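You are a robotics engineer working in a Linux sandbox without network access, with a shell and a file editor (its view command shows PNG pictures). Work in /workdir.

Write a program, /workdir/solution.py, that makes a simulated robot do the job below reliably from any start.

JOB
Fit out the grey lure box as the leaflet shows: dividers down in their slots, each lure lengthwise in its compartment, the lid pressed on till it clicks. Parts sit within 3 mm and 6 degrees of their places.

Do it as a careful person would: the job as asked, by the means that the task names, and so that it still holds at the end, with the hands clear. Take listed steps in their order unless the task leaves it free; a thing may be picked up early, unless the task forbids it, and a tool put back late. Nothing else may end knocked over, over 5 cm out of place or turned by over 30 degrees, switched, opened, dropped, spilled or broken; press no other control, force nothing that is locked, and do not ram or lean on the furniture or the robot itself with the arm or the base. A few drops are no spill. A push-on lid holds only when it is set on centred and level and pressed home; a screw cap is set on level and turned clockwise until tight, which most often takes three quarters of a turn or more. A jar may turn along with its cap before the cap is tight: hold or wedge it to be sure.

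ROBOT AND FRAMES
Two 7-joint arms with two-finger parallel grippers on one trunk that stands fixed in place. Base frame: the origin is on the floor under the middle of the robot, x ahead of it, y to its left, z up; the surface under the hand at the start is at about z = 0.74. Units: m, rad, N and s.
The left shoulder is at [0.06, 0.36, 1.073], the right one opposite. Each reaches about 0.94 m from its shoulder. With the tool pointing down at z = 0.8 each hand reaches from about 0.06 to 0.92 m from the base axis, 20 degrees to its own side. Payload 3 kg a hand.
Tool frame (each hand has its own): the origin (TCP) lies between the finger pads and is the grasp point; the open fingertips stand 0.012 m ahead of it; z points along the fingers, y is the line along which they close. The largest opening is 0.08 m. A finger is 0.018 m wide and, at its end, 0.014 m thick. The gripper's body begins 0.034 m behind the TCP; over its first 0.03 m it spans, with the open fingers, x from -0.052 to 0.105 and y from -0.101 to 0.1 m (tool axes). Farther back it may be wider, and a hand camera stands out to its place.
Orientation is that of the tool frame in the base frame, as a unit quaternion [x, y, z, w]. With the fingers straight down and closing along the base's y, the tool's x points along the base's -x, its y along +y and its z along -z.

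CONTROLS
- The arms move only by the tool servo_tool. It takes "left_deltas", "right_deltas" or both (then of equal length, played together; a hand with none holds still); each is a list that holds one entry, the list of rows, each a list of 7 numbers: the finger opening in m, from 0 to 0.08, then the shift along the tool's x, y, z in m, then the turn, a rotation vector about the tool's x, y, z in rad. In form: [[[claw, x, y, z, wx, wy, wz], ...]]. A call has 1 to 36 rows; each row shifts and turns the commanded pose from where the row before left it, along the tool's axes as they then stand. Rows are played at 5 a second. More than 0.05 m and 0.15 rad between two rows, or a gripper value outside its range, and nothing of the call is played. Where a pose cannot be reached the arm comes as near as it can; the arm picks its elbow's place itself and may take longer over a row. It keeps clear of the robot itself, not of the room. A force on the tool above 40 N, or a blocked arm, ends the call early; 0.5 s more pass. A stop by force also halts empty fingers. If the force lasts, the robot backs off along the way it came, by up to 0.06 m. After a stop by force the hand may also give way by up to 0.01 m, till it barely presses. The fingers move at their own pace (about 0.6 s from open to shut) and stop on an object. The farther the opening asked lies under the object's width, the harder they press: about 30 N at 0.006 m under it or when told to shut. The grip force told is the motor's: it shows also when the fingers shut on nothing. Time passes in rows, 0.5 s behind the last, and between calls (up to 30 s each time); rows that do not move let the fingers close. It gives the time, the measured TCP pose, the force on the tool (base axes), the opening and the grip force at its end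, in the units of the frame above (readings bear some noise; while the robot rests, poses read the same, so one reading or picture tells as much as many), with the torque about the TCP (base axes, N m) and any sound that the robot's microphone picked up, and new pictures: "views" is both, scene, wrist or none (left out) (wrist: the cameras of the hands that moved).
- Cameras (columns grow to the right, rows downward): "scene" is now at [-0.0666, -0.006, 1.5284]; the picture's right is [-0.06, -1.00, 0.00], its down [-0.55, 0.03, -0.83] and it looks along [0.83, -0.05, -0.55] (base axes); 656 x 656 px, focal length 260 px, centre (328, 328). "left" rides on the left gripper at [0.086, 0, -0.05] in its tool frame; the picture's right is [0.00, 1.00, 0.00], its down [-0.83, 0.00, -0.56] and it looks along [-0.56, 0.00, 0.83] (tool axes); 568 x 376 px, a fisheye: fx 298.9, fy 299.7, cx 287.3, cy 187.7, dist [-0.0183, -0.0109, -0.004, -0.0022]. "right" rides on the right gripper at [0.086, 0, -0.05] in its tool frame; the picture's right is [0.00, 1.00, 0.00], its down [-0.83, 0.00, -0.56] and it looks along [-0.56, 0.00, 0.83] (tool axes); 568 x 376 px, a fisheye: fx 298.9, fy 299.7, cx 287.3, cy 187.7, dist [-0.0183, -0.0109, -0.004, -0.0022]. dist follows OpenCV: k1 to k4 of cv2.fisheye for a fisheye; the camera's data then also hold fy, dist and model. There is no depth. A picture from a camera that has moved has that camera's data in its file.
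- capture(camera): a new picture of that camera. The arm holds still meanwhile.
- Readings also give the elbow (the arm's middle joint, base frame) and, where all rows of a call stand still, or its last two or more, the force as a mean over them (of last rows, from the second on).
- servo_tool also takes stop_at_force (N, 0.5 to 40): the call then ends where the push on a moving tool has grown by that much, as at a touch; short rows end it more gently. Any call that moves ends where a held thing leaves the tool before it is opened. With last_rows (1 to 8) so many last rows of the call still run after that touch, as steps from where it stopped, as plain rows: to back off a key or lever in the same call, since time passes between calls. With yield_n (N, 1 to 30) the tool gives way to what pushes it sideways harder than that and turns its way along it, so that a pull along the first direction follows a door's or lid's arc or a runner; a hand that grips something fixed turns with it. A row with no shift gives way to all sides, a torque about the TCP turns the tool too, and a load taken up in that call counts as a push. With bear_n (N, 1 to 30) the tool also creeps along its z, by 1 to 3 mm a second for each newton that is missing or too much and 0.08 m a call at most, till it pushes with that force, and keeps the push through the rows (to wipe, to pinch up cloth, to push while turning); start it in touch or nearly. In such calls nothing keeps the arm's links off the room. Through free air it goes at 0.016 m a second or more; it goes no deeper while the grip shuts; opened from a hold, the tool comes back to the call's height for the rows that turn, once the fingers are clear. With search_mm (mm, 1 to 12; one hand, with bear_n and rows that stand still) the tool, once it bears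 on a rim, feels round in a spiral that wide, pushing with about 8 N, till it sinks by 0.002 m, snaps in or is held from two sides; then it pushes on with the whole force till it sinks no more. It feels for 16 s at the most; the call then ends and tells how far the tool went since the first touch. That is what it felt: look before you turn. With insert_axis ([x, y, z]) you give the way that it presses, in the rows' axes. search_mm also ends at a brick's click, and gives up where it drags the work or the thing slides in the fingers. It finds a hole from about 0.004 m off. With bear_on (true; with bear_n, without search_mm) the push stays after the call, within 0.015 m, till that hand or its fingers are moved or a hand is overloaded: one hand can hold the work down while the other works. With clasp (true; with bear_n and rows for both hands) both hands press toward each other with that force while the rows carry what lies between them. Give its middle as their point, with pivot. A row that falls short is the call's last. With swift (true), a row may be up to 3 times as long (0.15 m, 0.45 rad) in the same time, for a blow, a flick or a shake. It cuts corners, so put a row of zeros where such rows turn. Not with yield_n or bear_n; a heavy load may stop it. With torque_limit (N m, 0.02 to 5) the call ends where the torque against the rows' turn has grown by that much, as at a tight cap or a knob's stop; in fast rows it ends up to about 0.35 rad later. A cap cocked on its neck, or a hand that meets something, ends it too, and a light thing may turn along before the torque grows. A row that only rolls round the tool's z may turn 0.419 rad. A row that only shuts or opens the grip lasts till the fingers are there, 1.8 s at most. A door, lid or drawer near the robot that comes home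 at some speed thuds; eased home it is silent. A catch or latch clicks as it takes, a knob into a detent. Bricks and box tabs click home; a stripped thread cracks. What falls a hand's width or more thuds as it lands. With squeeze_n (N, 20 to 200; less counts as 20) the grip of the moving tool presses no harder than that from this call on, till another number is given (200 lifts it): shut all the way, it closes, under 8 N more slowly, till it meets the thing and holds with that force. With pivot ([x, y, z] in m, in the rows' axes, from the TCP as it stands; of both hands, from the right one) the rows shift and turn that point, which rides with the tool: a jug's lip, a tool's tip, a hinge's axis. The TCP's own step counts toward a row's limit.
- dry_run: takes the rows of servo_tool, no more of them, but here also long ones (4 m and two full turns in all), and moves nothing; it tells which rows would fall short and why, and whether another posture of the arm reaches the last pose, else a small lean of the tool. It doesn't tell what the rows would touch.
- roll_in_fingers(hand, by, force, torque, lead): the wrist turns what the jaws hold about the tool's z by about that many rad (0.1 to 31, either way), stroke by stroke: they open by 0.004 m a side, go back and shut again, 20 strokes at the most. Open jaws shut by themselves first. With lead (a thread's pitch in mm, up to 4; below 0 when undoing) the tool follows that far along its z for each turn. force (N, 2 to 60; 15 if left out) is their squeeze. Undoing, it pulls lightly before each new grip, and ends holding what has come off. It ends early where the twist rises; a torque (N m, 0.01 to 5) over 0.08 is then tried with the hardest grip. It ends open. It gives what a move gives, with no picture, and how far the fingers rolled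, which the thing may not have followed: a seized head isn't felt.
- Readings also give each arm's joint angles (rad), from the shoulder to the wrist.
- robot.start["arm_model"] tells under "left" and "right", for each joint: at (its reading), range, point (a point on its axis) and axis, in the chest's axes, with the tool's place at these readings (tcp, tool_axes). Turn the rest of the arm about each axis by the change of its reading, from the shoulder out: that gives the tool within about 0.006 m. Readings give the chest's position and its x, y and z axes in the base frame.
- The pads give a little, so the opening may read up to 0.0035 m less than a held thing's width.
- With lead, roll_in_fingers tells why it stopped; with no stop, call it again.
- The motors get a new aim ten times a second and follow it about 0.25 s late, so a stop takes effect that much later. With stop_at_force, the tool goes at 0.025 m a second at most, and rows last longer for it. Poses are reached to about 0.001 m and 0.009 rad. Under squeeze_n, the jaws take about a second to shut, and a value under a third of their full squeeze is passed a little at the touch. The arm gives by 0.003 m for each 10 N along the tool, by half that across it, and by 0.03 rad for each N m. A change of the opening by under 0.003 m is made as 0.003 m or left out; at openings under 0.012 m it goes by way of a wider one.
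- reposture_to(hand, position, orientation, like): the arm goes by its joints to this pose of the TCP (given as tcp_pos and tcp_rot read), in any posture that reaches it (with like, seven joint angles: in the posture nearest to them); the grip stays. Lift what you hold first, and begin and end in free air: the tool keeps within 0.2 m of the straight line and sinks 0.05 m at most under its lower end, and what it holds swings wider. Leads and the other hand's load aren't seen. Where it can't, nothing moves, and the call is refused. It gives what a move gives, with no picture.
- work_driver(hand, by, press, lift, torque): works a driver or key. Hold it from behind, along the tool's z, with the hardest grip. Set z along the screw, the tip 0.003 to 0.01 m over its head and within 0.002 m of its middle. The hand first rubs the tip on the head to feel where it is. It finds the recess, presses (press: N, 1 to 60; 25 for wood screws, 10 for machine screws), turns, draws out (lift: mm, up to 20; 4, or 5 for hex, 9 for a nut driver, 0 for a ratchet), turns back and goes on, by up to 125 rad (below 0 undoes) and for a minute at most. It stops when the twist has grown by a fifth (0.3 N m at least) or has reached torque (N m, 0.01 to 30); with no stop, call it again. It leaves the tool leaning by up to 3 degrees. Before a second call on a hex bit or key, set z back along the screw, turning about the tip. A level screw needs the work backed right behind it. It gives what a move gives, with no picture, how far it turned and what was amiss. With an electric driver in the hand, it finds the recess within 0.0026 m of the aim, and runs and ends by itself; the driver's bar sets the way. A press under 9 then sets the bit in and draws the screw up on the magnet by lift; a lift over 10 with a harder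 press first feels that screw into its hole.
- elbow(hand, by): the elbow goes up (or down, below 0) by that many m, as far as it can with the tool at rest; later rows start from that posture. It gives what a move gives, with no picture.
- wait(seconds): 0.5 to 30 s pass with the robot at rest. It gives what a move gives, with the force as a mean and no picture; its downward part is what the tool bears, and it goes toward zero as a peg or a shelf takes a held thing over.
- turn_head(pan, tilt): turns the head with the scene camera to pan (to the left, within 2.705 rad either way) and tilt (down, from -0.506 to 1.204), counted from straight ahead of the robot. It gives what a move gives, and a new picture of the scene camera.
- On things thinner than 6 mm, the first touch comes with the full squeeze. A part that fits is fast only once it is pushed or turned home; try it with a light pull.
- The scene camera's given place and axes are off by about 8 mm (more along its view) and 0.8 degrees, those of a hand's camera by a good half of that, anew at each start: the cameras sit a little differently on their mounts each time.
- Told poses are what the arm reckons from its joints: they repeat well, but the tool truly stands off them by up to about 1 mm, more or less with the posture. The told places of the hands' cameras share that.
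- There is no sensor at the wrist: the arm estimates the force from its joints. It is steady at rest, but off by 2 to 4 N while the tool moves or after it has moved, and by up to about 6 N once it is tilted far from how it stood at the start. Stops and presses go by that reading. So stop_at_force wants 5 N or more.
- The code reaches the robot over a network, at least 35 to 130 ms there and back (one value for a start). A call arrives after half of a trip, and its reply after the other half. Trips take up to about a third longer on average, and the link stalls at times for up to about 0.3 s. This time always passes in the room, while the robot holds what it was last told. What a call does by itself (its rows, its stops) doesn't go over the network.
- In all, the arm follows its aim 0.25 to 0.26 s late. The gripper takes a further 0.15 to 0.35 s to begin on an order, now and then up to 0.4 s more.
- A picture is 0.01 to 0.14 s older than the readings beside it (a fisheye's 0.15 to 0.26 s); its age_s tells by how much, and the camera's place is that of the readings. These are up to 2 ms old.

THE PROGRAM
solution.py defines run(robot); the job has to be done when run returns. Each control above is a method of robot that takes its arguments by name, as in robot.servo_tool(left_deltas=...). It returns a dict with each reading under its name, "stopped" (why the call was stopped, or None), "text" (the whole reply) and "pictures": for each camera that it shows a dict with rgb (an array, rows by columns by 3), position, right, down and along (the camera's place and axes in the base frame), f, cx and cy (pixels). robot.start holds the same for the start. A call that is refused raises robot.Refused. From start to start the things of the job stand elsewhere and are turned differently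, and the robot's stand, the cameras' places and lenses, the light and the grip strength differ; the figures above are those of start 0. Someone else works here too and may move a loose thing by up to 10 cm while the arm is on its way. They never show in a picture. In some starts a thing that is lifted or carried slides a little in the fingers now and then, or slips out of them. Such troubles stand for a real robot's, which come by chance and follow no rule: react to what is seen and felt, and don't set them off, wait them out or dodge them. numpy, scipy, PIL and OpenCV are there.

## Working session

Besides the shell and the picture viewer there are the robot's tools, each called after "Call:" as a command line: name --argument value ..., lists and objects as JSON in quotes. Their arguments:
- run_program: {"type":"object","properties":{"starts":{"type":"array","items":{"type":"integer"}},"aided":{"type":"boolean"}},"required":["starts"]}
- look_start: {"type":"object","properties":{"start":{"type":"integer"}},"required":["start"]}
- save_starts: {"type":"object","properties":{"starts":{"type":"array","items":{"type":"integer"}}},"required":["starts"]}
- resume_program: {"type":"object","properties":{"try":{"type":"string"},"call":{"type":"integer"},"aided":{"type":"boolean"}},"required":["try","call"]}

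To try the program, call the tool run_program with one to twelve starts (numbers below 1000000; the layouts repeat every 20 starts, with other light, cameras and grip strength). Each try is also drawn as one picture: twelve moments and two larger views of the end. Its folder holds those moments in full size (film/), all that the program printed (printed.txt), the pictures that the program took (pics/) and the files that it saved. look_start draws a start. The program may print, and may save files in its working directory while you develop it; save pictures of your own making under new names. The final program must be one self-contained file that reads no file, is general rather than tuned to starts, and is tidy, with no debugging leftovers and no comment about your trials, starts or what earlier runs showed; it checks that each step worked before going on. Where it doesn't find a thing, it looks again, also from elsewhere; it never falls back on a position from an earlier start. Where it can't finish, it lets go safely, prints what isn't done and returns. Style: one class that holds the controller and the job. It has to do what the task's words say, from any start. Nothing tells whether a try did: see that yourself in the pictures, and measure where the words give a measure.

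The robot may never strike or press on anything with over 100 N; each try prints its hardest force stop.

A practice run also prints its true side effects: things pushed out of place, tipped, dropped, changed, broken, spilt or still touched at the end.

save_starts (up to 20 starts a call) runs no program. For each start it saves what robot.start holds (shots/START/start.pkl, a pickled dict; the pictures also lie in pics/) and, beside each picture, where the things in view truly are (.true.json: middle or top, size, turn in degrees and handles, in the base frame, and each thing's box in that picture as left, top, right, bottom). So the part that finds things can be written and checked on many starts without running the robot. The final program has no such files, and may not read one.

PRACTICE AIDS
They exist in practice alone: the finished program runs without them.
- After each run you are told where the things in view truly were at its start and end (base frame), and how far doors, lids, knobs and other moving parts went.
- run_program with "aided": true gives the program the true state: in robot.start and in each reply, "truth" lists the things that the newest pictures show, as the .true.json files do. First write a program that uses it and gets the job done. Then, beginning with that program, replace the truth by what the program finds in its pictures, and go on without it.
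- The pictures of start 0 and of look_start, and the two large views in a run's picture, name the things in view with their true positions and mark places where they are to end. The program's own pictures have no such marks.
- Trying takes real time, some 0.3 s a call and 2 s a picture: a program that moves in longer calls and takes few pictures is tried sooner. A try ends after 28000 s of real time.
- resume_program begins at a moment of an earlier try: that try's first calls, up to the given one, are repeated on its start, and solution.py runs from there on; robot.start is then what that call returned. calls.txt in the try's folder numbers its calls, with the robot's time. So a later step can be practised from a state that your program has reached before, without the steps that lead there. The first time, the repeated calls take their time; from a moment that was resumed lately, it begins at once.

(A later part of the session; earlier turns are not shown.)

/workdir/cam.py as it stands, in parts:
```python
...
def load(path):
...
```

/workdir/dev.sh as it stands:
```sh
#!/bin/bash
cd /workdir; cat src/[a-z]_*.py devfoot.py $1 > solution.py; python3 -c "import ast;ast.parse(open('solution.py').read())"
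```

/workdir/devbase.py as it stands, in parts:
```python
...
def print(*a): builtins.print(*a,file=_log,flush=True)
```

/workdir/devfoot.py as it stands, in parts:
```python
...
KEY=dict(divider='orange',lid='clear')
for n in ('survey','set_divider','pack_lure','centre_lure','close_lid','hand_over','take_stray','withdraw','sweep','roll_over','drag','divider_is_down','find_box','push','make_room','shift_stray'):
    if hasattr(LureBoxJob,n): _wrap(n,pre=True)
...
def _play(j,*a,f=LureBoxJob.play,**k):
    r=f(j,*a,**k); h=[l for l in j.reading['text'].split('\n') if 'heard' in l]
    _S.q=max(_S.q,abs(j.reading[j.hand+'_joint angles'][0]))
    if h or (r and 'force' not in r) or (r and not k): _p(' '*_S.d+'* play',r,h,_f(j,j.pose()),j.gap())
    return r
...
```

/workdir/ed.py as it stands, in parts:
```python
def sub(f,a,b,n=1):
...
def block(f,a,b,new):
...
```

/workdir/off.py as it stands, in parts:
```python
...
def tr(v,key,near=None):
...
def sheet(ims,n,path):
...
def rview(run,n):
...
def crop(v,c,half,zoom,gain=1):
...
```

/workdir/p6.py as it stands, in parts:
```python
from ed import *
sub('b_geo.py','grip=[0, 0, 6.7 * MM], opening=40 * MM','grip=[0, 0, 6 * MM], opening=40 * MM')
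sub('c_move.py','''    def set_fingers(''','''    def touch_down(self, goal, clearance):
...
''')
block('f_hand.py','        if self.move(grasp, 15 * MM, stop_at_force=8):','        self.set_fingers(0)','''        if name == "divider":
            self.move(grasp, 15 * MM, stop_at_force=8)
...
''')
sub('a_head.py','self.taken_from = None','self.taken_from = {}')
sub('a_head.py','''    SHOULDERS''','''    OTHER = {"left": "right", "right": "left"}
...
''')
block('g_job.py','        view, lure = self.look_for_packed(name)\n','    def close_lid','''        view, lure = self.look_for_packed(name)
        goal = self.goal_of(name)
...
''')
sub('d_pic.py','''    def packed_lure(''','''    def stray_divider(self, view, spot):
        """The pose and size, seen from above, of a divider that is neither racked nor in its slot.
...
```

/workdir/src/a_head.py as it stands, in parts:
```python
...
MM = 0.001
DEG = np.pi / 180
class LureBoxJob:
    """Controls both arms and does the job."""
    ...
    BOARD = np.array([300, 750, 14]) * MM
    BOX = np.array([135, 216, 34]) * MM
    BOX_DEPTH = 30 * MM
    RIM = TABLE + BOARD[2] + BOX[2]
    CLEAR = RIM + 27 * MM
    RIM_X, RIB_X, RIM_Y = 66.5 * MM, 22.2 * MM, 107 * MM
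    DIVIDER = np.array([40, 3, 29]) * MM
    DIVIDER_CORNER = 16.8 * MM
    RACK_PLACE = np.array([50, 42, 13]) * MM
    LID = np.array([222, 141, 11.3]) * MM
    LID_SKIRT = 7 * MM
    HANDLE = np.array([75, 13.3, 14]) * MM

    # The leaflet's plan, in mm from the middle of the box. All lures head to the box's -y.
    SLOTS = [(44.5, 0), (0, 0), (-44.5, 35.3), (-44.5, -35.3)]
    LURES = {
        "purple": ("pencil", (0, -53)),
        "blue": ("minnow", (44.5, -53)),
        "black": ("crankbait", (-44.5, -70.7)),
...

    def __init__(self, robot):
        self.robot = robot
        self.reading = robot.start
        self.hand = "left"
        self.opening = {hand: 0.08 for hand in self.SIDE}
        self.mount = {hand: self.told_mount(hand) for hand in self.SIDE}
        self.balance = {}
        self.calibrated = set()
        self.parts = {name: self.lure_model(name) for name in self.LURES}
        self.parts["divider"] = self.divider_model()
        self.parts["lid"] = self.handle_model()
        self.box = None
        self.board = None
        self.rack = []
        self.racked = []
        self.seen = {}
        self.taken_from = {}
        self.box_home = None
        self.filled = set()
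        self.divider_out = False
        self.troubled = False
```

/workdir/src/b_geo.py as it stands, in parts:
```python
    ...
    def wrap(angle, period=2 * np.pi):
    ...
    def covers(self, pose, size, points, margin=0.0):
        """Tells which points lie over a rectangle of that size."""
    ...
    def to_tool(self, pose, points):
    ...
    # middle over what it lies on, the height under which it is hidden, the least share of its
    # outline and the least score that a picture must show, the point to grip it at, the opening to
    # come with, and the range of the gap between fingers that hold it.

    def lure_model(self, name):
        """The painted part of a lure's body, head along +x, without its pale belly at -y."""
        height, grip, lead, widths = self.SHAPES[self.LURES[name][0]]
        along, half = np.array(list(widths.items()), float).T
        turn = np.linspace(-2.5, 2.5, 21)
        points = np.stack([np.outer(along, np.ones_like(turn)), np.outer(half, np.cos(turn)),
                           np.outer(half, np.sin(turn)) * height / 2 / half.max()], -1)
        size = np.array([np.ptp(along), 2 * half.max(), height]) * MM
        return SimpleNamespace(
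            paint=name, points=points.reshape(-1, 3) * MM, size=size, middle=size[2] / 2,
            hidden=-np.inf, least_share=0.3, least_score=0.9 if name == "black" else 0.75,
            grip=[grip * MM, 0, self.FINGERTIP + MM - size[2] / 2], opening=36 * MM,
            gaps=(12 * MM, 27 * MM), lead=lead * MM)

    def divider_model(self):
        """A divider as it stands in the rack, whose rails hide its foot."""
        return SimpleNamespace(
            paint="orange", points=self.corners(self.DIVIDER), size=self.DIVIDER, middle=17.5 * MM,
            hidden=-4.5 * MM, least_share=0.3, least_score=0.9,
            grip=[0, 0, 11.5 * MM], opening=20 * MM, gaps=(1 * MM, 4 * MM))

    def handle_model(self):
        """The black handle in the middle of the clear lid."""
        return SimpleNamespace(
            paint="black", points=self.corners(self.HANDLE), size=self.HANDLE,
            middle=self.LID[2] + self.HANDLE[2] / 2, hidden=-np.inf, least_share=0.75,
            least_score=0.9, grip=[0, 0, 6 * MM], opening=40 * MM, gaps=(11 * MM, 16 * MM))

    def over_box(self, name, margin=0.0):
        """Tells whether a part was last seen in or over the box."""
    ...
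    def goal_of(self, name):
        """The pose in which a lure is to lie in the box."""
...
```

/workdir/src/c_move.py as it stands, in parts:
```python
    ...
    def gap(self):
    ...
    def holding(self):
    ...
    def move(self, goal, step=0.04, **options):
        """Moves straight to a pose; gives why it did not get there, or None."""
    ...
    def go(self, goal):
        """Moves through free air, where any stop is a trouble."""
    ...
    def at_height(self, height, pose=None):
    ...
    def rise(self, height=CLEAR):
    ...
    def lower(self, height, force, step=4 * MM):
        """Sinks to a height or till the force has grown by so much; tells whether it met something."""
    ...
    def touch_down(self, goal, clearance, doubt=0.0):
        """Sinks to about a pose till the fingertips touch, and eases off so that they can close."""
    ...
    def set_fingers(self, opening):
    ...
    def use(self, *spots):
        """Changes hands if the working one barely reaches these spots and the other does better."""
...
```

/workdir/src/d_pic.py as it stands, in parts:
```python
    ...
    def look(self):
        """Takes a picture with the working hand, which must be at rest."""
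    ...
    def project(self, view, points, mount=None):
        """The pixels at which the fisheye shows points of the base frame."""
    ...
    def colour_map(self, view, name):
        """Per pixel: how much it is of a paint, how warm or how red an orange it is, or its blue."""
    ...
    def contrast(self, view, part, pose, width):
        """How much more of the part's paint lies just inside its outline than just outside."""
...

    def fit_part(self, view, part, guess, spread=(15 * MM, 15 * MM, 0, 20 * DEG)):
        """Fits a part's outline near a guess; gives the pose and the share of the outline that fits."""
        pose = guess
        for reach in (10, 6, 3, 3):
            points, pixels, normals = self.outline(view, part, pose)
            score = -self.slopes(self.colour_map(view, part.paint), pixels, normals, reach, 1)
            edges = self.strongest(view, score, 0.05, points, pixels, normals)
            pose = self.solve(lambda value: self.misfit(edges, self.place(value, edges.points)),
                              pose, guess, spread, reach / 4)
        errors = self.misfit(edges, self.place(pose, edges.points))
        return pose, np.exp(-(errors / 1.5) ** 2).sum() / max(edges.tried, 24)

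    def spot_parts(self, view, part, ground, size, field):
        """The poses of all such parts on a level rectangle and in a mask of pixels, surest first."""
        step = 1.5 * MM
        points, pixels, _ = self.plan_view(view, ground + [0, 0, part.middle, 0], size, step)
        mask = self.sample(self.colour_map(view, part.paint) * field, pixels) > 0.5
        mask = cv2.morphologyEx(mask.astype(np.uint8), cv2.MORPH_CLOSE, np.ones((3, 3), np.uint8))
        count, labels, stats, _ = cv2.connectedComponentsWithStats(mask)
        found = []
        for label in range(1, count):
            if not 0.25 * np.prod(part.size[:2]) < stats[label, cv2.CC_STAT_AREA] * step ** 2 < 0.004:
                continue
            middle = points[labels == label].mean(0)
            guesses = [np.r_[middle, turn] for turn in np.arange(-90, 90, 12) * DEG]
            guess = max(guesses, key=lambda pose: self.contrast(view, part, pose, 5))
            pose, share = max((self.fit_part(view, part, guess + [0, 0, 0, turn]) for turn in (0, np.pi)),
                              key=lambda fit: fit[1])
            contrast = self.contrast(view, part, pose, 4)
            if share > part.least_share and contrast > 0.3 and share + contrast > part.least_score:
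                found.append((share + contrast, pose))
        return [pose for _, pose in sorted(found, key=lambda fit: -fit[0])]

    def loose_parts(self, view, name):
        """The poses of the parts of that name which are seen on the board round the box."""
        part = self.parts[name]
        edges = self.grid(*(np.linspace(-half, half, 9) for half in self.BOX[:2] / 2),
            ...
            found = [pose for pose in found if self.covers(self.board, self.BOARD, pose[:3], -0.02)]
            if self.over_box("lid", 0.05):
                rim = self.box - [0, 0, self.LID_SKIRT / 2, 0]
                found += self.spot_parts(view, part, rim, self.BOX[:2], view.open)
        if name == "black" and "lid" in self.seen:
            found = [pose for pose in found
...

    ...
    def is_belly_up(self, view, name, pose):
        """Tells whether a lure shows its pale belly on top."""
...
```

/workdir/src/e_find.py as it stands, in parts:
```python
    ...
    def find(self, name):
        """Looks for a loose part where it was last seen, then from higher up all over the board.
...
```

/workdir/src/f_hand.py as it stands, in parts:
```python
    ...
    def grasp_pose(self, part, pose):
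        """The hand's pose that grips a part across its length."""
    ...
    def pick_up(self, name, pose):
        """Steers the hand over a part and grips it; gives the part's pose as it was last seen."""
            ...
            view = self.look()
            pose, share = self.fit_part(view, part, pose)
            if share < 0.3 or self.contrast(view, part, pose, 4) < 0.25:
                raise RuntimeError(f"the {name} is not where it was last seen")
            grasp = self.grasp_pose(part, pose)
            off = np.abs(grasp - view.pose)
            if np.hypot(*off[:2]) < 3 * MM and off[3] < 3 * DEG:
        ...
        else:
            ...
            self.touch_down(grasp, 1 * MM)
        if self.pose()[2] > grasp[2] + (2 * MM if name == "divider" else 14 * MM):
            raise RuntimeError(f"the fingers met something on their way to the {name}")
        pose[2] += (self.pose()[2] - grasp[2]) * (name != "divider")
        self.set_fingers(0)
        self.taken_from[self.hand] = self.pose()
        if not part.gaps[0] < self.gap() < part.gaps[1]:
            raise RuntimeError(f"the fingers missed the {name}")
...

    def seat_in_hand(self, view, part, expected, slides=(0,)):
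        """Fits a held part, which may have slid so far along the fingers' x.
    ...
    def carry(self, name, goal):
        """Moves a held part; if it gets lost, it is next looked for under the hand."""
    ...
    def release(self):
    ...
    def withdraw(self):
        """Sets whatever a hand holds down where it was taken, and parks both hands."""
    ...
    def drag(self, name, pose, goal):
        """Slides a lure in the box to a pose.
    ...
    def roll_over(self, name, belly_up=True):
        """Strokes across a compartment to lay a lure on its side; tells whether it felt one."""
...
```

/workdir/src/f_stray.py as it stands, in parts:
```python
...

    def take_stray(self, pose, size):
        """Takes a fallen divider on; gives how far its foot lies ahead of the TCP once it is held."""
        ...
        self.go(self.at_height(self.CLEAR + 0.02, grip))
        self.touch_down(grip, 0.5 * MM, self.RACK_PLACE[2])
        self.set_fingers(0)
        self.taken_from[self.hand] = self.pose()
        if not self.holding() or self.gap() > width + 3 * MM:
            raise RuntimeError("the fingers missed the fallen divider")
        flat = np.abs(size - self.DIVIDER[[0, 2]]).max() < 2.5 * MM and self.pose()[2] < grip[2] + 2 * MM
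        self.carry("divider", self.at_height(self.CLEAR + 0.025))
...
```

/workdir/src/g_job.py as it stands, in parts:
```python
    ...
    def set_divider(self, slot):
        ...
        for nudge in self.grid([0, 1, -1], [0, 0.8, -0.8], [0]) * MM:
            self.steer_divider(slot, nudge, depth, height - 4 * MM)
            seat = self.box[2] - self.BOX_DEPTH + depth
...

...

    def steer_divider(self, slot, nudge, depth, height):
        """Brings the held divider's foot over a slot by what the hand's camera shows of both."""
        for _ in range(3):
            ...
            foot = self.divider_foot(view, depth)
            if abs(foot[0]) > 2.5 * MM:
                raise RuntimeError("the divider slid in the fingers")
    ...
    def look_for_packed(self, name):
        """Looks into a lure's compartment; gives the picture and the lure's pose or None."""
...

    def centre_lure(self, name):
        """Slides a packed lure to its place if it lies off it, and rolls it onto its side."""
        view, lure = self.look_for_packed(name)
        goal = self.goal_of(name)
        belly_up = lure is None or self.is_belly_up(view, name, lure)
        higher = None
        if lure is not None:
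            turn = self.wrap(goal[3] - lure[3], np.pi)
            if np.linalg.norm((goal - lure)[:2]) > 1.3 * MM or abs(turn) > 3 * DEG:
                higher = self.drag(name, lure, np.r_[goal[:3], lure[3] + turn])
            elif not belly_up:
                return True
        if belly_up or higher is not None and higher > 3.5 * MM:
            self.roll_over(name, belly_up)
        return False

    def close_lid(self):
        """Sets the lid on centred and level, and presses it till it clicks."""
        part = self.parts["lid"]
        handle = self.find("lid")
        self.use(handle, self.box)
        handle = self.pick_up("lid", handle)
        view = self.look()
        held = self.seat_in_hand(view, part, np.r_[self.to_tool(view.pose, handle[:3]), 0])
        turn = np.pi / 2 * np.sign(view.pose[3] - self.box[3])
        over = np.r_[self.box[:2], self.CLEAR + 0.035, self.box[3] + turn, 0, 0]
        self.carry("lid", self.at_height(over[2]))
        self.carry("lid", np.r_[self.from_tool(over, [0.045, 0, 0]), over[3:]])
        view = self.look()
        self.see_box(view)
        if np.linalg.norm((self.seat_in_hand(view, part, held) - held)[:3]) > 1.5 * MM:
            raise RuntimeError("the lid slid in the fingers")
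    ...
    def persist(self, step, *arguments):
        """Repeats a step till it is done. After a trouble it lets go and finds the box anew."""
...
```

```bash
cd /workdir && cat ed.py; cp -r src src_ctx7 && cat > e17.py <<'E'
from ed import *
# --- state
sub('a_head.py','''        self.divider_out = False
''','''        self.felt_flat = set()
        self.unconfirmed = np.zeros(4)
        self.divider_out = False
        self.lid_out = False
''')
sub('a_head.py','''    RACK_PLACE = np.array([50, 42, 13]) * MM
''','''    RACK_PLACE = np.array([50, 42, 13]) * MM
    RACK_BASE = 3 * MM
''')
# --- models
sub('b_geo.py','''the opening to
    # come with, and the range of the gap between fingers that hold it.''','''the opening to
    # come with, how much higher than it seems it may lie, and the gaps of fingers that hold it.''')
sub('b_geo.py','''            gaps=(12 * MM, 27 * MM), lead''','''            higher=14 * MM, gaps=(12 * MM, 27 * MM), lead''')
sub('b_geo.py','''opening=20 * MM, gaps''','''opening=20 * MM, higher=2 * MM, gaps''')
sub('b_geo.py','''opening=40 * MM, gaps''','''opening=40 * MM, higher=self.BOX[2],
            gaps''')
# --- vision
sub('d_pic.py','''    def fit_part(self, view, part, guess, spread=(15 * MM, 15 * MM, 0, 20 * DEG)):''','''    def fit_part(self, view, part, guess, spread=LEVEL_FIT):''')
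sub('a_head.py','''    def __init__(self''','''    # How far a fit may stray from its guess in x, y, z and yaw.
    LEVEL_FIT = (15 * MM, 15 * MM, 0, 20 * DEG)
    FREE_FIT = (15 * MM, 15 * MM, 15 * MM, 20 * DEG)

    def __init__(self''')
sub('d_pic.py','''    def spot_parts(self, view, part, ground, size, field):''','''    def spot_parts(self, view, part, ground, size, field, spread=LEVEL_FIT):''')
sub('d_pic.py','''self.fit_part(view, part, guess + [0, 0, 0, turn]) for''','''self.fit_part(view, part, guess + [0, 0, 0, turn], spread) for''')
sub('d_pic.py','''            if self.over_box("lid", 0.05):
                rim = self.box - [0, 0, self.LID_SKIRT / 2, 0]
                found += self.spot_parts(view, part, rim, self.BOX[:2], view.open)
''','''        if name == "lid" and self.lid_out and not found:
            leaning = self.box - [0, 0, self.BOX[2] / 3, 0]
            found = self.spot_parts(view, part, leaning, self.BOX[:2] + [0.14, 0.32], view.open,
                                    self.FREE_FIT)
''')
# --- pick up
sub('f_hand.py','''            pose, share = self.fit_part(view, part, pose)
            if share < 0.3 or self.contrast(view, part, pose, 4) < 0.25:
                raise RuntimeError(f"the {name} is not where it was last seen")
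            grasp = self.grasp_pose(part, pose)
''','''            fit, share = self.fit_part(view, part, pose)
            if share > 0.3 and self.contrast(view, part, fit, 4) > 0.25:
                pose = fit
            elif np.linalg.norm((pose - self.unconfirmed)[:2]) > 10 * MM:
                # A part that is found there again has not gone: it lies propped up, seen end on.
                self.unconfirmed = pose
                raise RuntimeError(f"the {name} does not show where it was last seen")
            grasp = self.grasp_pose(part, pose)
''')
sub('f_hand.py','''grasp[2] + (2 * MM if name == "divider" else 14 * MM):''','''grasp[2] + part.higher:''')
sub('f_hand.py','''        self.set_fingers(0)
        self.taken_from[self.hand] = self.pose()
        if not part.gaps''','''        self.unconfirmed = np.zeros(4)
        self.set_fingers(0)
        self.taken_from[self.hand] = self.pose()
        if not part.gaps''')
# --- stray on the rack
sub('f_stray.py','''        self.touch_down(grip, 0.5 * MM, self.RACK_PLACE[2])
        self.set_fingers(0)
        self.taken_from[self.hand] = self.pose()
        if not self.holding() or self.gap() > width + 3 * MM:
            raise RuntimeError("the fingers missed the fallen divider")
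''','''        self.touch_down(grip, 0.5 * MM, self.RACK_PLACE[2])
        self.close_on_stray(pose, width)
''')
sub('f_stray.py','''    def take_stray(self''','''    def close_on_stray(self, pose, width):
        """Grips a fallen divider; fingers that close on the rack under it try again higher up."""
        on_rack = any(self.covers(place, self.RACK_PLACE, pose[:3], 0.02) for place in self.rack)
        widest = self.DIVIDER[0] if on_rack else width
        for level in (0, self.RACK_BASE, self.RACK_PLACE[2])[:1 + 2 * on_rack]:
            if level:
                self.set_fingers(width + 12 * MM)
                self.rise(self.board[2] + level + self.FINGERTIP + MM)
            self.set_fingers(0)
            self.taken_from[self.hand] = self.pose()
            if self.holding() and self.gap() < widest + 3 * MM:
                return
        raise RuntimeError("the fingers missed the fallen divider")

    def take_stray(self''')
# --- job
sub('g_job.py','''self.steer_divider(slot, nudge, depth, height - 4 * MM)''','''self.steer_divider(slot, nudge, depth, height - 4 * MM, 8 * MM if stray else 2.5 * MM)''')
sub('g_job.py','''depth, height):
        """Brings''','''depth, height, leeway):
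        """Brings''')
sub('g_job.py','''abs(foot[0]) > 2.5 * MM''','''abs(foot[0]) > leeway''')
block('g_job.py','    def centre_lure','    def close_lid','''    def centre_lure(self, name):
        """Slides a packed lure to its place, and rolls it over unless it feels flat on its side."""
        view, lure = self.look_for_packed(name)
        goal = self.goal_of(name)
        belly_up = lure is None or self.is_belly_up(view, name, lure)
        if lure is not None:
            turn = self.wrap(goal[3] - lure[3], np.pi)
            placed = np.linalg.norm((goal - lure)[:2]) < 1.3 * MM and abs(turn) < 3 * DEG
            if placed and name in self.felt_flat:
                return True
            higher = self.drag(name, lure, np.r_[goal[:3], lure[3] + turn])
            if higher is not None and higher < 1.5 * MM and not belly_up:
                self.felt_flat.add(name)
                return False
        self.felt_flat.discard(name)
        self.roll_over(name, belly_up)
        return False

    def lay_lid_flat(self, yaw):
        """Lays the held lid down beside the box, since one that leant hangs askew in the fingers."""
        part = self.parts["lid"]
        place = np.r_[self.place(self.box, [0, 0.25, part.middle - self.BOX[2]]), yaw]
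        over = np.r_[place[:2], self.CLEAR + 0.06, yaw, 0, 0]
        self.carry("lid", self.at_height(over[2]))
        self.carry("lid", over)
        self.lower(place[2] + part.grip[2], 6, 15 * MM)
        self.release()
        self.seen["lid"] = place
        self.rise(over[2])

''')
sub('g_job.py','''        handle = self.find("lid")
        self.use(handle, self.box)
        handle = self.pick_up("lid", handle)
        view = self.look()
        held = self.seat_in_hand(view, part, np.r_[self.to_tool(view.pose, handle[:3]), 0])
        turn = np.pi / 2 * np.sign(view.pose[3] - self.box[3])
''','''        self.lid_out = True
        handle = self.find("lid")
        self.use(handle, self.box)
        handle = self.pick_up("lid", handle)
        turn = np.pi / 2 * np.sign(self.pose()[3] - self.box[3])
        if handle[2] > self.board[2] + part.middle + 6 * MM:
            self.lay_lid_flat(self.box[3] + turn)
            return False
        view = self.look()
        held = self.seat_in_hand(view, part, np.r_[self.to_tool(view.pose, handle[:3]), 0])
''')
E
python3 e17.py && sed -i "s/if h or (r and 'force' not in r) or (r and not k)/if h or (r and 'as was asked' not in r) or (r and not k)/; s/'push','make_room'/'push','lay_lid_flat','close_on_stray','make_room'/" devfoot.py && grep -l "pickle.load" x*.py e*.py | head; grep -n "" runs/042_start17/calls.txt | awk '$2>=855 && $2<=860'
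```

```text
def sub(f,a,b,n=1):
    s=open('src/'+f).read(); assert s.count(a)>=1,(f,a); open('src/'+f,'w').write(s.replace(a,b) if n==0 else s.replace(a,b,n))
def block(f,a,b,new):
    s=open('src/'+f).read(); i=s.index(a); k=s.index(b,i+1) if b else len(s); open('src/'+f,'w').write(s[:i]+new+s[k:])
594:594 856.0 s servo_tool
595:595 857.4 s servo_tool
596:596 857.5 s capture
597:597 858.8 s servo_tool
598:598 858.9 s capture
```

```bash
cd /workdir && cat > x6.py <<'E'

def restore(robot,run,n):
    r=pickle.load(open(f'/workdir/runs/{run}/v{n}.pkl','rb'))
    LureBoxJob.told_mount=lambda s,h:r['state']['mount'][h]
    j=LureBoxJob(robot)
    for k,x in r['state'].items(): setattr(j,k,x)
    j.calibrated=set(j.balance); j.box_home=j.box
    for h in j.SIDE: j.opening[h]=0 if robot.start[h+'_grip_force']>5 else robot.start[h+'_finger_gap']
    return j
E
cat x6.py > x7.py; cat >> x7.py <<'E'
def run(robot):
    j=restore(robot,'042_start17',145)
    print(j.persist(j.centre_lure,'red'))
    print(j.persist(j.close_lid))
    j.withdraw()
E
./dev.sh x7.py
```

```text
(no output)
```

Call:
resume_program --try "runs/042_start17" --call 596 --aided true

```text
start 17: the program ran to its end; ended at 922 s after 45 calls; force stops 1, the hardest at 40 N; side effects: none; picture: runs/043_start17/film.png
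truly, at the start (base frame, m): orange divider middle [0.458, -0.065, 0.771], turned -90.0 degrees; orange divider middle [0.458, -0.107, 0.771], turned -90.0 degrees; orange divider middle [0.458, -0.149, 0.771], turned -90.0 degrees; orange divider middle [0.458, -0.191, 0.771], turned -90.0 degrees; green minnow lure middle [0.58, -0.095, 0.762], turned -74.0 degrees; blue minnow lure middle [0.655, 0.16, 0.762], turned -74.0 degrees; pink popper lure middle [0.525, -0.095, 0.763], turned -88.0 degrees; purple pencil lure middle [0.655, 0.03, 0.762], turned -74.0 degrees; red crankbait lure middle [0.525, -0.205, 0.763], turned -80.0 degrees; yellow crankbait lure middle [0.675, 0.27, 0.763], turned -80.0 degrees; black crankbait lure middle [0.635, -0.095, 0.763], turned -80.0 degrees; clear lid middle [0.502, 0.375, 0.767], turned -103.0 degrees; grey lure box middle [0.525, 0.1, 0.771], turned -90.0 degrees; lure packing board middle [0.57, 0.1, 0.753], turned -90.0 degrees
truly, at the end (base frame, m): orange divider middle [0.567, 0.097, 0.772], turned -90.0 degrees; orange divider middle [0.523, 0.097, 0.772], turned -90.0 degrees; orange divider middle [0.48, 0.133, 0.772], turned -90.0 degrees; orange divider middle [0.479, 0.063, 0.772], turned 90.0 degrees; green minnow lure middle [0.568, 0.15, 0.766], turned -76.0 degrees; blue minnow lure middle [0.568, 0.045, 0.766], turned -77.0 degrees; pink popper lure middle [0.523, 0.15, 0.767], turned -87.0 degrees; purple pencil lure middle [0.523, 0.045, 0.766], turned -76.0 degrees; red crankbait lure middle [0.479, 0.168, 0.767], turned -81.0 degrees; yellow crankbait lure middle [0.48, 0.096, 0.767], turned -86.0 degrees; black crankbait lure middle [0.479, 0.027, 0.767], turned -84.0 degrees; clear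 lid middle [0.523, 0.098, 0.794], turned -90.0 degrees
True
True
```

```bash
cd /workdir && cut -c1-230 runs/043_start17/log.txt; cat > x7.py <<'E'

def run(robot):
    j=restore(robot,'042_start8',91)
    j.lid_out=True
    rng=np.random.default_rng(SEED)
    for k in range(4):
        if k:
            h=j.find('lid'); h=j.pick_up('lid',h)
        j.go(j.at_height(0.85))
        y=[0.17,0.12,0.07,0.03][k]+rng.normal()*0.01
        j.go(np.r_[j.box[0]+rng.normal()*0.02,j.box[1]+y,0.85,-np.pi/2+rng.normal()*0.15,0,0])
        j.set_fingers(0.04); j.seen['lid']=np.r_[j.pose()[:2],j.seen['lid'][2:]]
        j.troubled=True
        done=[]
        f=j.lay_lid_flat
        def step():
            h=j.find('lid'); h=j.pick_up('lid',h)
            print('felt',h[2]); j.lay_lid_flat(j.box[3]-np.pi/2); return True
        print(k,y,j.persist(step))
    print(j.persist(j.close_lid))
    j.withdraw()
SEED=1
E
cat x6.py x7.py > x8.py; ./dev.sh x8.py
```

```text
> centre_lure (red) t 857.5 left q [0.1 0.5 0.3] max q1 0.00
 - see_box (v1) = None [522.   98.2 788.3] yaw -0.38 TRUE est-true [-1.   0.2  0.3] rel.b
 - packed_lure (v1, red) = [-38.1  69.  767.3 -86.5] err [ 6.  -2.   0.   3.9] TRUE est-true [-2.   2.1 -1.7] rel.box [-37.  67.] yaw 5.0 tilt 90 z [0.755, 0.783]
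 - is_belly_up (v1, red, [-38.1  69.  767.3 -86.5]) = False 
 > drag (red, [-38.1  69.  767.3 -86.5], [-44.   71.  767.3 -90.4]) t 858.7 left q [0.1 0.4 0.3] max q1 0.08
  - lower (0.7823, 5, 0.003) = True at [-41.3  70.  791.3   1.8  -0.1  -0. ] F [-1.6, 0.8, 0.3] 
 < drag  = 0.00302 
 > roll_over (red, False) t 868.0 left q [0.1 0.2 0.3] max q1 0.20
  > drag (red, [-54.   71.1 767.3 -90.4], [-44.   71.  767.3 -90.4]) t 868.0 left q [0.1 0.2 0.3] max q1 0.20
   - lower (0.7823, 5, 0.003) = True at [-48.4  71.  787.2  -0.5   0.2  -0. ] F [-1.5, 0.7, 0.8] 
  < drag  = -0.00108 
 < roll_over  = True 
< centre_lure  = False 
> centre_lure (red) t 877.6 left q [0.1 0.2 0.3] max q1 0.20
 - see_box (v2) = None [522.1  98.  788.6] yaw -0.39 TRUE est-true [-0.9  0.   0.6] rel.b
 - packed_lure (v2, red) = [-35.6  69.2 767.6 -91.9] err [ 8.4 -1.8 -0.  -1.5] TRUE est-true [-1.6  1.2  0.6] rel.box [-35.  68.] yaw -84.0 tilt 90 z [0.758, 0.776]
 - is_belly_up (v2, red, [-35.6  69.2 767.6 -91.9]) = False 
 > drag (red, [-35.6  69.2 767.6 -91.9], [-44.   71.  767.6 -90.4]) t 878.8 left q [0.1 0.4 0.3] max q1 0.20
  - lower (0.7826, 5, 0.003) = True at [-40.   70.  787.3  -1.    0.    0.5] F [-1.6, 1.5, -0.3] 
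 < drag  = -0.001346 
< centre_lure  = False 
> centre_lure (red) t 888.4 left q [0.1 0.2 0.3] max q1 0.20
 - see_box (v3) = None [522.2  98.4 788.2] yaw -0.40 TRUE est-true [-0.8  0.4  0.2] rel.b
 - packed_lure (v3, red) = [-44.4  71.  767.2 -91.1] err [-0.4 -0.  -0.  -0.7] TRUE est-true [-1.2  1.3  0.2] rel.box [-44.  70.] yaw -81.0 tilt 90 z [0.758, 0.776]
 - is_belly_up (v3, red, [-44.4  71.  767.2 -91.1]) = False 
< centre_lure  = True 
> close_lid () t 889.6 left q [0.1 0.4 0.3] max q1 0.20
 - find (lid) = [-23.9 273.8 772.3 257.3] 
   - lower (0.7703, 6, 0.0015) = True at [ -23.3  274.5  775.4 -103.     0.     0.2] F [-1.2, 0.6, 1.3] 
  - touch_down ([ -24.   274.3  778.3 -102.8    0.     0. ], 0.001) = None at [ -23.6  274.6  776.6 -103.     0.     0.2]
 - pick_up (lid, [-23.9 273.8 772.3 257.3]) = [-24.  274.3 770.6 257.2] gap 0.0137
 - seat_in_hand (v6, black, [-0.4 -0.3  6.   0. ]) = [-1.  0.  6.  0.] TRUE est-true [-0.6  0.   3.6] rel.box [-24. 274.] yaw -103.0 tilt 0 z [0.754, 0.78]
 - see_box (v7) = None [522.4  98.5 788.2] yaw -0.01 TRUE est-true [-0.6  0.5  0.2] rel.b
 - seat_in_hand (v7, black, [-1.  0.  6.  0.]) = [-1.1  0.1  6.   0. ] TRUE est-true [-0.6 -0.3  3.5] rel.box [ 1. 45.] yaw -90.0 tilt 0 z [0.826, 0.854]
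 - lower (0.7975, 6, 0.003) = True at [  0.5   0.8 804.6 -90.    0.2   0.2] F [-1.1, -2.4, -1.0] 
  * play stopped in row 7 (left hand): the force on the tool changed by as much as was asked; the commanded pose now lies on the row's line, as far along as the tool got ['heard: snap'] [  0.2   0.5 803.2 -90.    0.1   0.1] 0.0135
 - lower (0.7855, 25, 0.002) = True at [  0.2   0.5 803.2 -90.    0.1   0.1] F [-1.5, -0.7, 0.1] ['heard: snap']
< close_lid  = True 
> withdraw () t 915.1 left q [0.1 0.5 0.4] max q1 0.41
```

Call:
resume_program --try "runs/042_start8" --call 342 --aided true

```text
start 8: the program crashed; ended at 449 s after 2 calls; force stops 1, the hardest at 40 N; side effects: none; picture: runs/044_start8/film.png
truly, at the start (base frame, m): orange divider middle [0.508, -0.065, 0.771], turned -90.0 degrees; orange divider middle [0.508, -0.107, 0.771], turned -90.0 degrees; orange divider middle [0.508, -0.149, 0.771], turned -90.0 degrees; orange divider middle [0.508, -0.191, 0.771], turned -90.0 degrees; green minnow lure middle [0.63, -0.095, 0.762], turned -77.0 degrees; blue minnow lure middle [0.705, 0.16, 0.762], turned -77.0 degrees; pink popper lure middle [0.575, -0.095, 0.763], turned -88.0 degrees; purple pencil lure middle [0.705, 0.03, 0.762], turned -77.0 degrees; red crankbait lure middle [0.575, -0.205, 0.763], turned -82.0 degrees; yellow crankbait lure middle [0.725, 0.27, 0.763], turned -82.0 degrees; black crankbait lure middle [0.685, -0.095, 0.763], turned -82.0 degrees; clear lid middle [0.588, 0.378, 0.767], turned -99.0 degrees; grey lure box middle [0.575, 0.1, 0.771], turned -90.0 degrees; lure packing board middle [0.62, 0.1, 0.753], turned -90.0 degrees; lure box leaflet middle [0.887, 0.193, 0.873], turned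 -91.0 degrees
truly, at the end (base frame, m): orange divider middle [0.619, 0.1, 0.772], turned -90.0 degrees; orange divider middle [0.575, 0.101, 0.772], turned -90.0 degrees; orange divider middle [0.531, 0.136, 0.772], turned -90.0 degrees; orange divider middle [0.531, 0.065, 0.772], turned -90.0 degrees; green minnow lure middle [0.62, 0.153, 0.766], turned -51.0 degrees; blue minnow lure middle [0.62, 0.047, 0.766], turned -50.0 degrees; pink popper lure middle [0.575, 0.153, 0.767], turned -78.0 degrees; purple pencil lure middle [0.576, 0.047, 0.766], turned -50.0 degrees; red crankbait lure middle [0.53, 0.171, 0.767], turned -56.0 degrees; yellow crankbait lure middle [0.531, 0.1, 0.767], turned -56.0 degrees; black crankbait lure middle [0.531, 0.03, 0.767], turned -56.0 degrees; clear lid middle [0.59, 0.306, 0.785], turned -90.0 degrees; grey lure box middle [0.575, 0.1, 0.771], turned -90.0 degrees; lure packing board middle [0.62, 0.1, 0.753], turned -90.0 degrees; lure box leaflet middle [0.887, 0.193, 0.873], turned -91.0 degrees
Traceback (most recent call last):
  File "solution.py", line 1542, in run
    j.go(np.r_[j.box[0]+rng.normal()*0.02,j.box[1]+y,0.85,-np.pi/2+rng.normal()*0.15,0,0])
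    ~~~~^^^^^^^^^^^^^^^^^^^^^^^^^^^^^^^^^^^^^^^^^^^^^^^^^^^^^^^^^^^^^^^^^^^^^^^^^^^^^^^^^^
  File "solution.py", line 263, in go
    raise RuntimeError(stop)
RuntimeError: stopped in row 4 (left hand): the held thing left the tool; the commanded pose is now the measured one
```

```bash
cd /workdir && cat > x7.py <<'E'

def run(robot):
    j=restore(robot,'042_start8',91)
    j.lid_out=True
    rng=np.random.default_rng(SEED)
    for k,y in enumerate(YS):
        if k:
            h=j.find('lid'); h=j.pick_up('lid',h)
        j.move(j.at_height(0.85))
        y=y+rng.normal()*0.01
        j.move(np.r_[j.box[0]+rng.normal()*0.02,j.box[1]+y,0.85,-np.pi/2+rng.normal()*0.15,0,0])
        j.set_fingers(0.04); j.seen['lid']=np.r_[j.pose()[:2],j.seen['lid'][2:]]
        j.troubled=True
        def step():
            h=j.find('lid'); h=j.pick_up('lid',h)
            print('felt',h[2]); j.lay_lid_flat(j.box[3]-np.pi/2); return True
        ok=j.persist(step); print(k,y,ok)
        if not ok: return
    print(j.persist(j.close_lid))
    j.withdraw()
SEED=1; YS=[0.17,0.16,0.125,0.09,0.05,0.02]
E
cat x6.py x7.py > x8.py; ./dev.sh x8.py
```

```text
(no output)
```

Call:
resume_program --try "runs/042_start8" --call 342 --aided true

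```text
start 8: the program ran to its end; ended at 1059 s after 381 calls; force stops 0; side effects: none; picture: runs/045_start8/film.png
truly, at the start (base frame, m): orange divider middle [0.508, -0.065, 0.771], turned -90.0 degrees; orange divider middle [0.508, -0.107, 0.771], turned -90.0 degrees; orange divider middle [0.508, -0.149, 0.771], turned -90.0 degrees; orange divider middle [0.508, -0.191, 0.771], turned -90.0 degrees; green minnow lure middle [0.63, -0.095, 0.762], turned -77.0 degrees; blue minnow lure middle [0.705, 0.16, 0.762], turned -77.0 degrees; pink popper lure middle [0.575, -0.095, 0.763], turned -88.0 degrees; purple pencil lure middle [0.705, 0.03, 0.762], turned -77.0 degrees; red crankbait lure middle [0.575, -0.205, 0.763], turned -82.0 degrees; yellow crankbait lure middle [0.725, 0.27, 0.763], turned -82.0 degrees; black crankbait lure middle [0.685, -0.095, 0.763], turned -82.0 degrees; clear lid middle [0.588, 0.378, 0.767], turned -99.0 degrees; grey lure box middle [0.575, 0.1, 0.771], turned -90.0 degrees; lure packing board middle [0.62, 0.1, 0.753], turned -90.0 degrees; lure box leaflet middle [0.887, 0.193, 0.873], turned -91.0 degrees
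truly, at the end (base frame, m): orange divider middle [0.619, 0.1, 0.772], turned -90.0 degrees; orange divider middle [0.575, 0.101, 0.772], turned -90.0 degrees; orange divider middle [0.531, 0.136, 0.772], turned -90.0 degrees; orange divider middle [0.531, 0.065, 0.772], turned -90.0 degrees; green minnow lure middle [0.62, 0.153, 0.766], turned -86.0 degrees; blue minnow lure middle [0.62, 0.047, 0.766], turned -86.0 degrees; pink popper lure middle [0.575, 0.153, 0.767], turned -89.0 degrees; purple pencil lure middle [0.576, 0.047, 0.766], turned -86.0 degrees; red crankbait lure middle [0.53, 0.171, 0.767], turned -87.0 degrees; yellow crankbait lure middle [0.531, 0.1, 0.767], turned -86.0 degrees; black crankbait lure middle [0.531, 0.03, 0.767], turned -87.0 degrees; clear lid middle [0.575, 0.198, 0.795], turned -89.0 degrees; lure box leaflet middle [0.887, 0.193, 0.873], turned -91.0 degrees; grey lure box middle [0.575, 0.1, 0.771], turned -90.0 degrees; lure packing board middle [0.62, 0.1, 0.753], turned -90.0 degrees
felt 0.7906
0 0.17345584192064786 True
felt 0.7966
1 0.1469684276839564 True
Trouble: no loose lid is in sight
felt 0.8013
2 0.11963046764639715 True
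Trouble: no loose lid is in sight
Trouble: no loose lid is in sight
Trouble: no loose lid is in sight
Trouble: no loose lid is in sight
Trouble: no loose lid is in sight
Trouble: no loose lid is in sight
Trouble: no loose lid is in sight
Trouble: no loose lid is in sight
3 0.09294132496655526 False
```

```bash
cd /workdir && cut -c1-230 runs/045_start8/log.txt | head -70; cut -c1-230 runs/044_start8/log.txt; cat runs/044_start8/calls.txt | tail -3
```

```text
* play stopped in row 4 (left hand): the held thing left the tool; the commanded pose is now the measured one [] [ 15.6 174.2 849.6 -86.9   0.    0. ] 0.0
> withdraw () t 450.5 left q [-0.1  0.3  0.2] max q1 0.29
> find_box () t 456.5 left q [-0.4 -0.5  0.1] max q1 0.63
< find_box  = v1 
- find (lid) = [  9.9 207.1 788.8  91.8] 
  - lower (0.7868, 6, 0.0015) = True at [  9.4 207.2 795.3 -91.1  -0.   -0.2] F [-0.2, 1.4, 2.5] 
 - touch_down ([  9.3 206.9 794.8 -91.2   0.    0. ], 0.001) = None at [  9.2 207.3 796.6 -91.3  -0.   -0.2]
- pick_up (lid, [  9.9 207.1 788.8  91.8]) = [  9.3 206.9 790.6  88.8] gap 0.0136
> lay_lid_flat (-1.572) t 473.6 left q [-0.5  0.5  0.6] max q1 0.63
 - lower (0.7792, 6, 0.015) = False at [  0.7 250.3 779.3 -90.    0.5   0.2] F [0.6, -0.7, 4.0] 
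- find (lid) = [  0.5 252.7 772.3  90. ] 
  - lower (0.7703, 6, 0.0015) = True at [  0.6 252.9 776.5 -89.8  -0.    0.2] F [0.6, 1.5, 3.5] 
 - touch_down ([  0.5 252.8 778.3 -89.9   0.    0. ], 0.001) = None at [  0.4 252.9 777.6 -89.8  -0.    0.2]
- pick_up (lid, [  0.5 252.7 772.3  90. ]) = [  0.5 252.8 771.6  90.1] gap 0.0136
> withdraw () t 500.7 left q [-0.5  0.5  0.7] max q1 0.72
> find_box () t 506.7 left q [-0.9 -0.6  0.5] max q1 0.93
< find_box  = v6 
- find (lid) = [ 19.6 150.6 796.6  96.5] 
  - lower (0.7946, 6, 0.0015) = True at [ 20.5 152.7 802.3 -85.9  -0.2  -0. ] F [-0.8, 0.0, 3.3] 
 - touch_down ([ 20.2 152.4 802.6 -85.9   0.    0. ], 0.001) = None at [ 20.5 152.7 802.6 -85.9  -0.    0.2]
- pick_up (lid, [ 19.6 150.6 796.6  96.5]) = [ 20.2 152.4 796.6  94.1] gap 0.0139
> lay_lid_flat (-1.571) t 523.3 left q [-2.2 -0.6  2.5] max q1 2.25
 - lower (0.7795, 6, 0.015) = False at [  0.3 249.9 780.8 -90.2   0.2  -0.1] F [-1.1, -0.2, 4.3] 
- find (lid) = [  0.  248.7 772.3  89.8] 
  - lower (0.7703, 6, 0.0015) = True at [ -0.1 248.8 776.7 -89.8   0.2  -0.1] F [0.3, 0.0, 2.1] 
 - touch_down ([  0.  248.2 778.3 -89.8   0.    0. ], 0.001) = None at [ -0.2 248.9 777.4 -89.8   0.2  -0.1]
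- pick_up (lid, [  0.  248.7 772.3  89.8]) = [  0.  248.2 771.4  90.2] gap 0.0136
> withdraw () t 550.4 left q [-2.  -0.6  2.3] max q1 2.33
> find_box () t 556.4 left q [-1.3 -0.7  0.8] max q1 2.33
< find_box  = v11 
! find no loose lid is in sight
> withdraw () t 603.4 left q [-1.8 -0.9  2.1] max q1 2.33
> find_box () t 610.5 left q [-1.2 -0.7  0.8] max q1 2.33
< find_box  = v22 
- find (lid) = [ 10.  120.9 805.6  97.7] 
  - lower (0.8036, 6, 0.0015) = True at [ 12.4 122.4 807.1 -86.7  -0.1  -0.1] F [0.4, 0.8, 4.0] 
 - touch_down ([ 12.5 122.5 811.6 -86.7   0.    0. ], 0.001) = None at [ 12.4 122.5 807.3 -86.7  -0.2  -0. ]
- pick_up (lid, [ 10.  120.9 805.6  97.7]) = [ 12.5 122.5 801.3  93.3] gap 0.0139
> lay_lid_flat (-1.569) t 645.4 left q [-2.2 -0.6  2.5] max q1 2.33
 - lower (0.7791, 6, 0.015) = True at [ -0.6 248.6 784.3 -89.7   0.4   0.1] F [-1.4, 1.9, 3.9] 
- find (lid) = [ -0.8 249.1 772.3  90.4] 
  - lower (0.7703, 6, 0.0015) = True at [ -0.9 248.9 776.6 -89.2  -0.2  -0. ] F [0.2, 2.0, 2.0] 
 - touch_down ([ -0.6 249.2 778.3 -89.3   0.    0. ], 0.001) = None at [ -0.7 249.5 777.4 -89.1  -0.2  -0. ]
- pick_up (lid, [ -0.8 249.1 772.3  90.4]) = [ -0.6 249.2 771.4  90.7] gap 0.0136
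> withdraw () t 673.0 left q [-1.9 -0.5  2.3] max q1 2.34
> find_box () t 679.0 left q [-1.2 -0.7  0.8] max q1 2.34
< find_box  = v31 
! find no loose lid is in sight
> withdraw () t 721.5 left q [-2.2 -0.6  2.1] max q1 2.34
> find_box () t 727.2 left q [-1.2 -0.7  0.8] max q1 2.34
< find_box  = v40 
! find no loose lid is in sight
> withdraw () t 770.2 left q [-2.2 -0.6  2.1] max q1 2.34
> find_box () t 776.7 left q [-1.1 -0.6  0.7] max q1 2.34
< find_box  = v49 
! find no loose lid is in sight
> withdraw () t 817.8 left q [-0.8  0.5  1. ] max q1 2.34
> find_box () t 823.8 left q [-1.1 -0.6  0.7] max q1 2.34
< find_box  = v58 
! find no loose lid is in sight
> withdraw () t 865.1 left q [-0.8  0.5  1. ] max q1 2.34
> find_box () t 870.9 left q [-1.1 -0.6  0.7] max q1 2.34
< find_box  = v67 
! find no loose lid is in sight
> withdraw () t 914.4 left q [-0.5  0.6  0.9] max q1 2.34
> find_box () t 921.3 left q [-1.  -0.6  0.7] max q1 2.34
< find_box  = v77 
! find no loose lid is in sight
> withdraw () t 963.4 left q [-0.8  0.5  0.9] max q1 2.34
> find_box () t 969.1 left q [-1.1 -0.6  0.7] max q1 2.34
* play stopped in row 4 (left hand): the held thing left the tool; the commanded pose is now the measured one [] [ 16.  174.2 850.2 -87.    0.    0. ] 0.0
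342 446.7 s capture
343 447.9 s servo_tool
344 449.1 s servo_tool
```

```bash
cd /workdir && cat > t1.py <<'E'
from off import *
ims=[]
for n in (11,12,23,31,32,41):
    j,v=rview('045_start8',n); j.lid_out=True
    part=j.parts['lid']; t=tr(v,'lid')
    c=j.project(v,np.array([t['centre']]))[0]
    im,M=crop(v,c,110,2)
    m=j.colour_map(v,'black'); mm=cv2.warpAffine(np.clip(m*128+64,0,255).astype(np.uint8),M,im.shape[:2])
    ims+=[im,np.dstack([mm]*3)]
    pose=np.r_[t['centre'][:2],t['centre'][2]+0.005,np.radians(t['yaw'])]
    p,sh=j.fit_part(v,part,pose,j.FREE_FIT); print(n,t['centre'],t['tilt'],(p-pose)*[1000,1000,1000,57.3],sh,j.contrast(v,part,p,4),j.loose_parts(v,'lid'))
sheet(ims,4,'v/o.png')
E
python3 t1.py
```

```text
11 [0.586, 0.221, 0.795] 13 [ 12.9    9.52 -21.16   8.32] 0.9101292157391132 0.7055536905924479 [array([0.6 , 0.23, 0.77, 1.77])]
12 [0.586, 0.221, 0.795] 13 [-0.2  -0.15  1.41  3.89] 0.7973135242164712 0.5373844570583768 []
23 [0.586, 0.221, 0.795] 13 [0.08 0.68 1.17 3.8 ] 0.7889770029039664 0.5706070793999566 []
31 [0.575, 0.198, 0.795] 3 [ 5.32  2.58 -8.34  2.53] 0.9247858765595388 0.6566520267062717 []
32 [0.575, 0.198, 0.795] 3 [ 0.62  0.04 -0.85  1.83] 0.8899059305204529 0.5383414162529839 []
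41 [0.575, 0.198, 0.795] 3 [ 1.27  2.8  -4.92  1.31] 0.8838897456294571 0.6057985623677572 []
```

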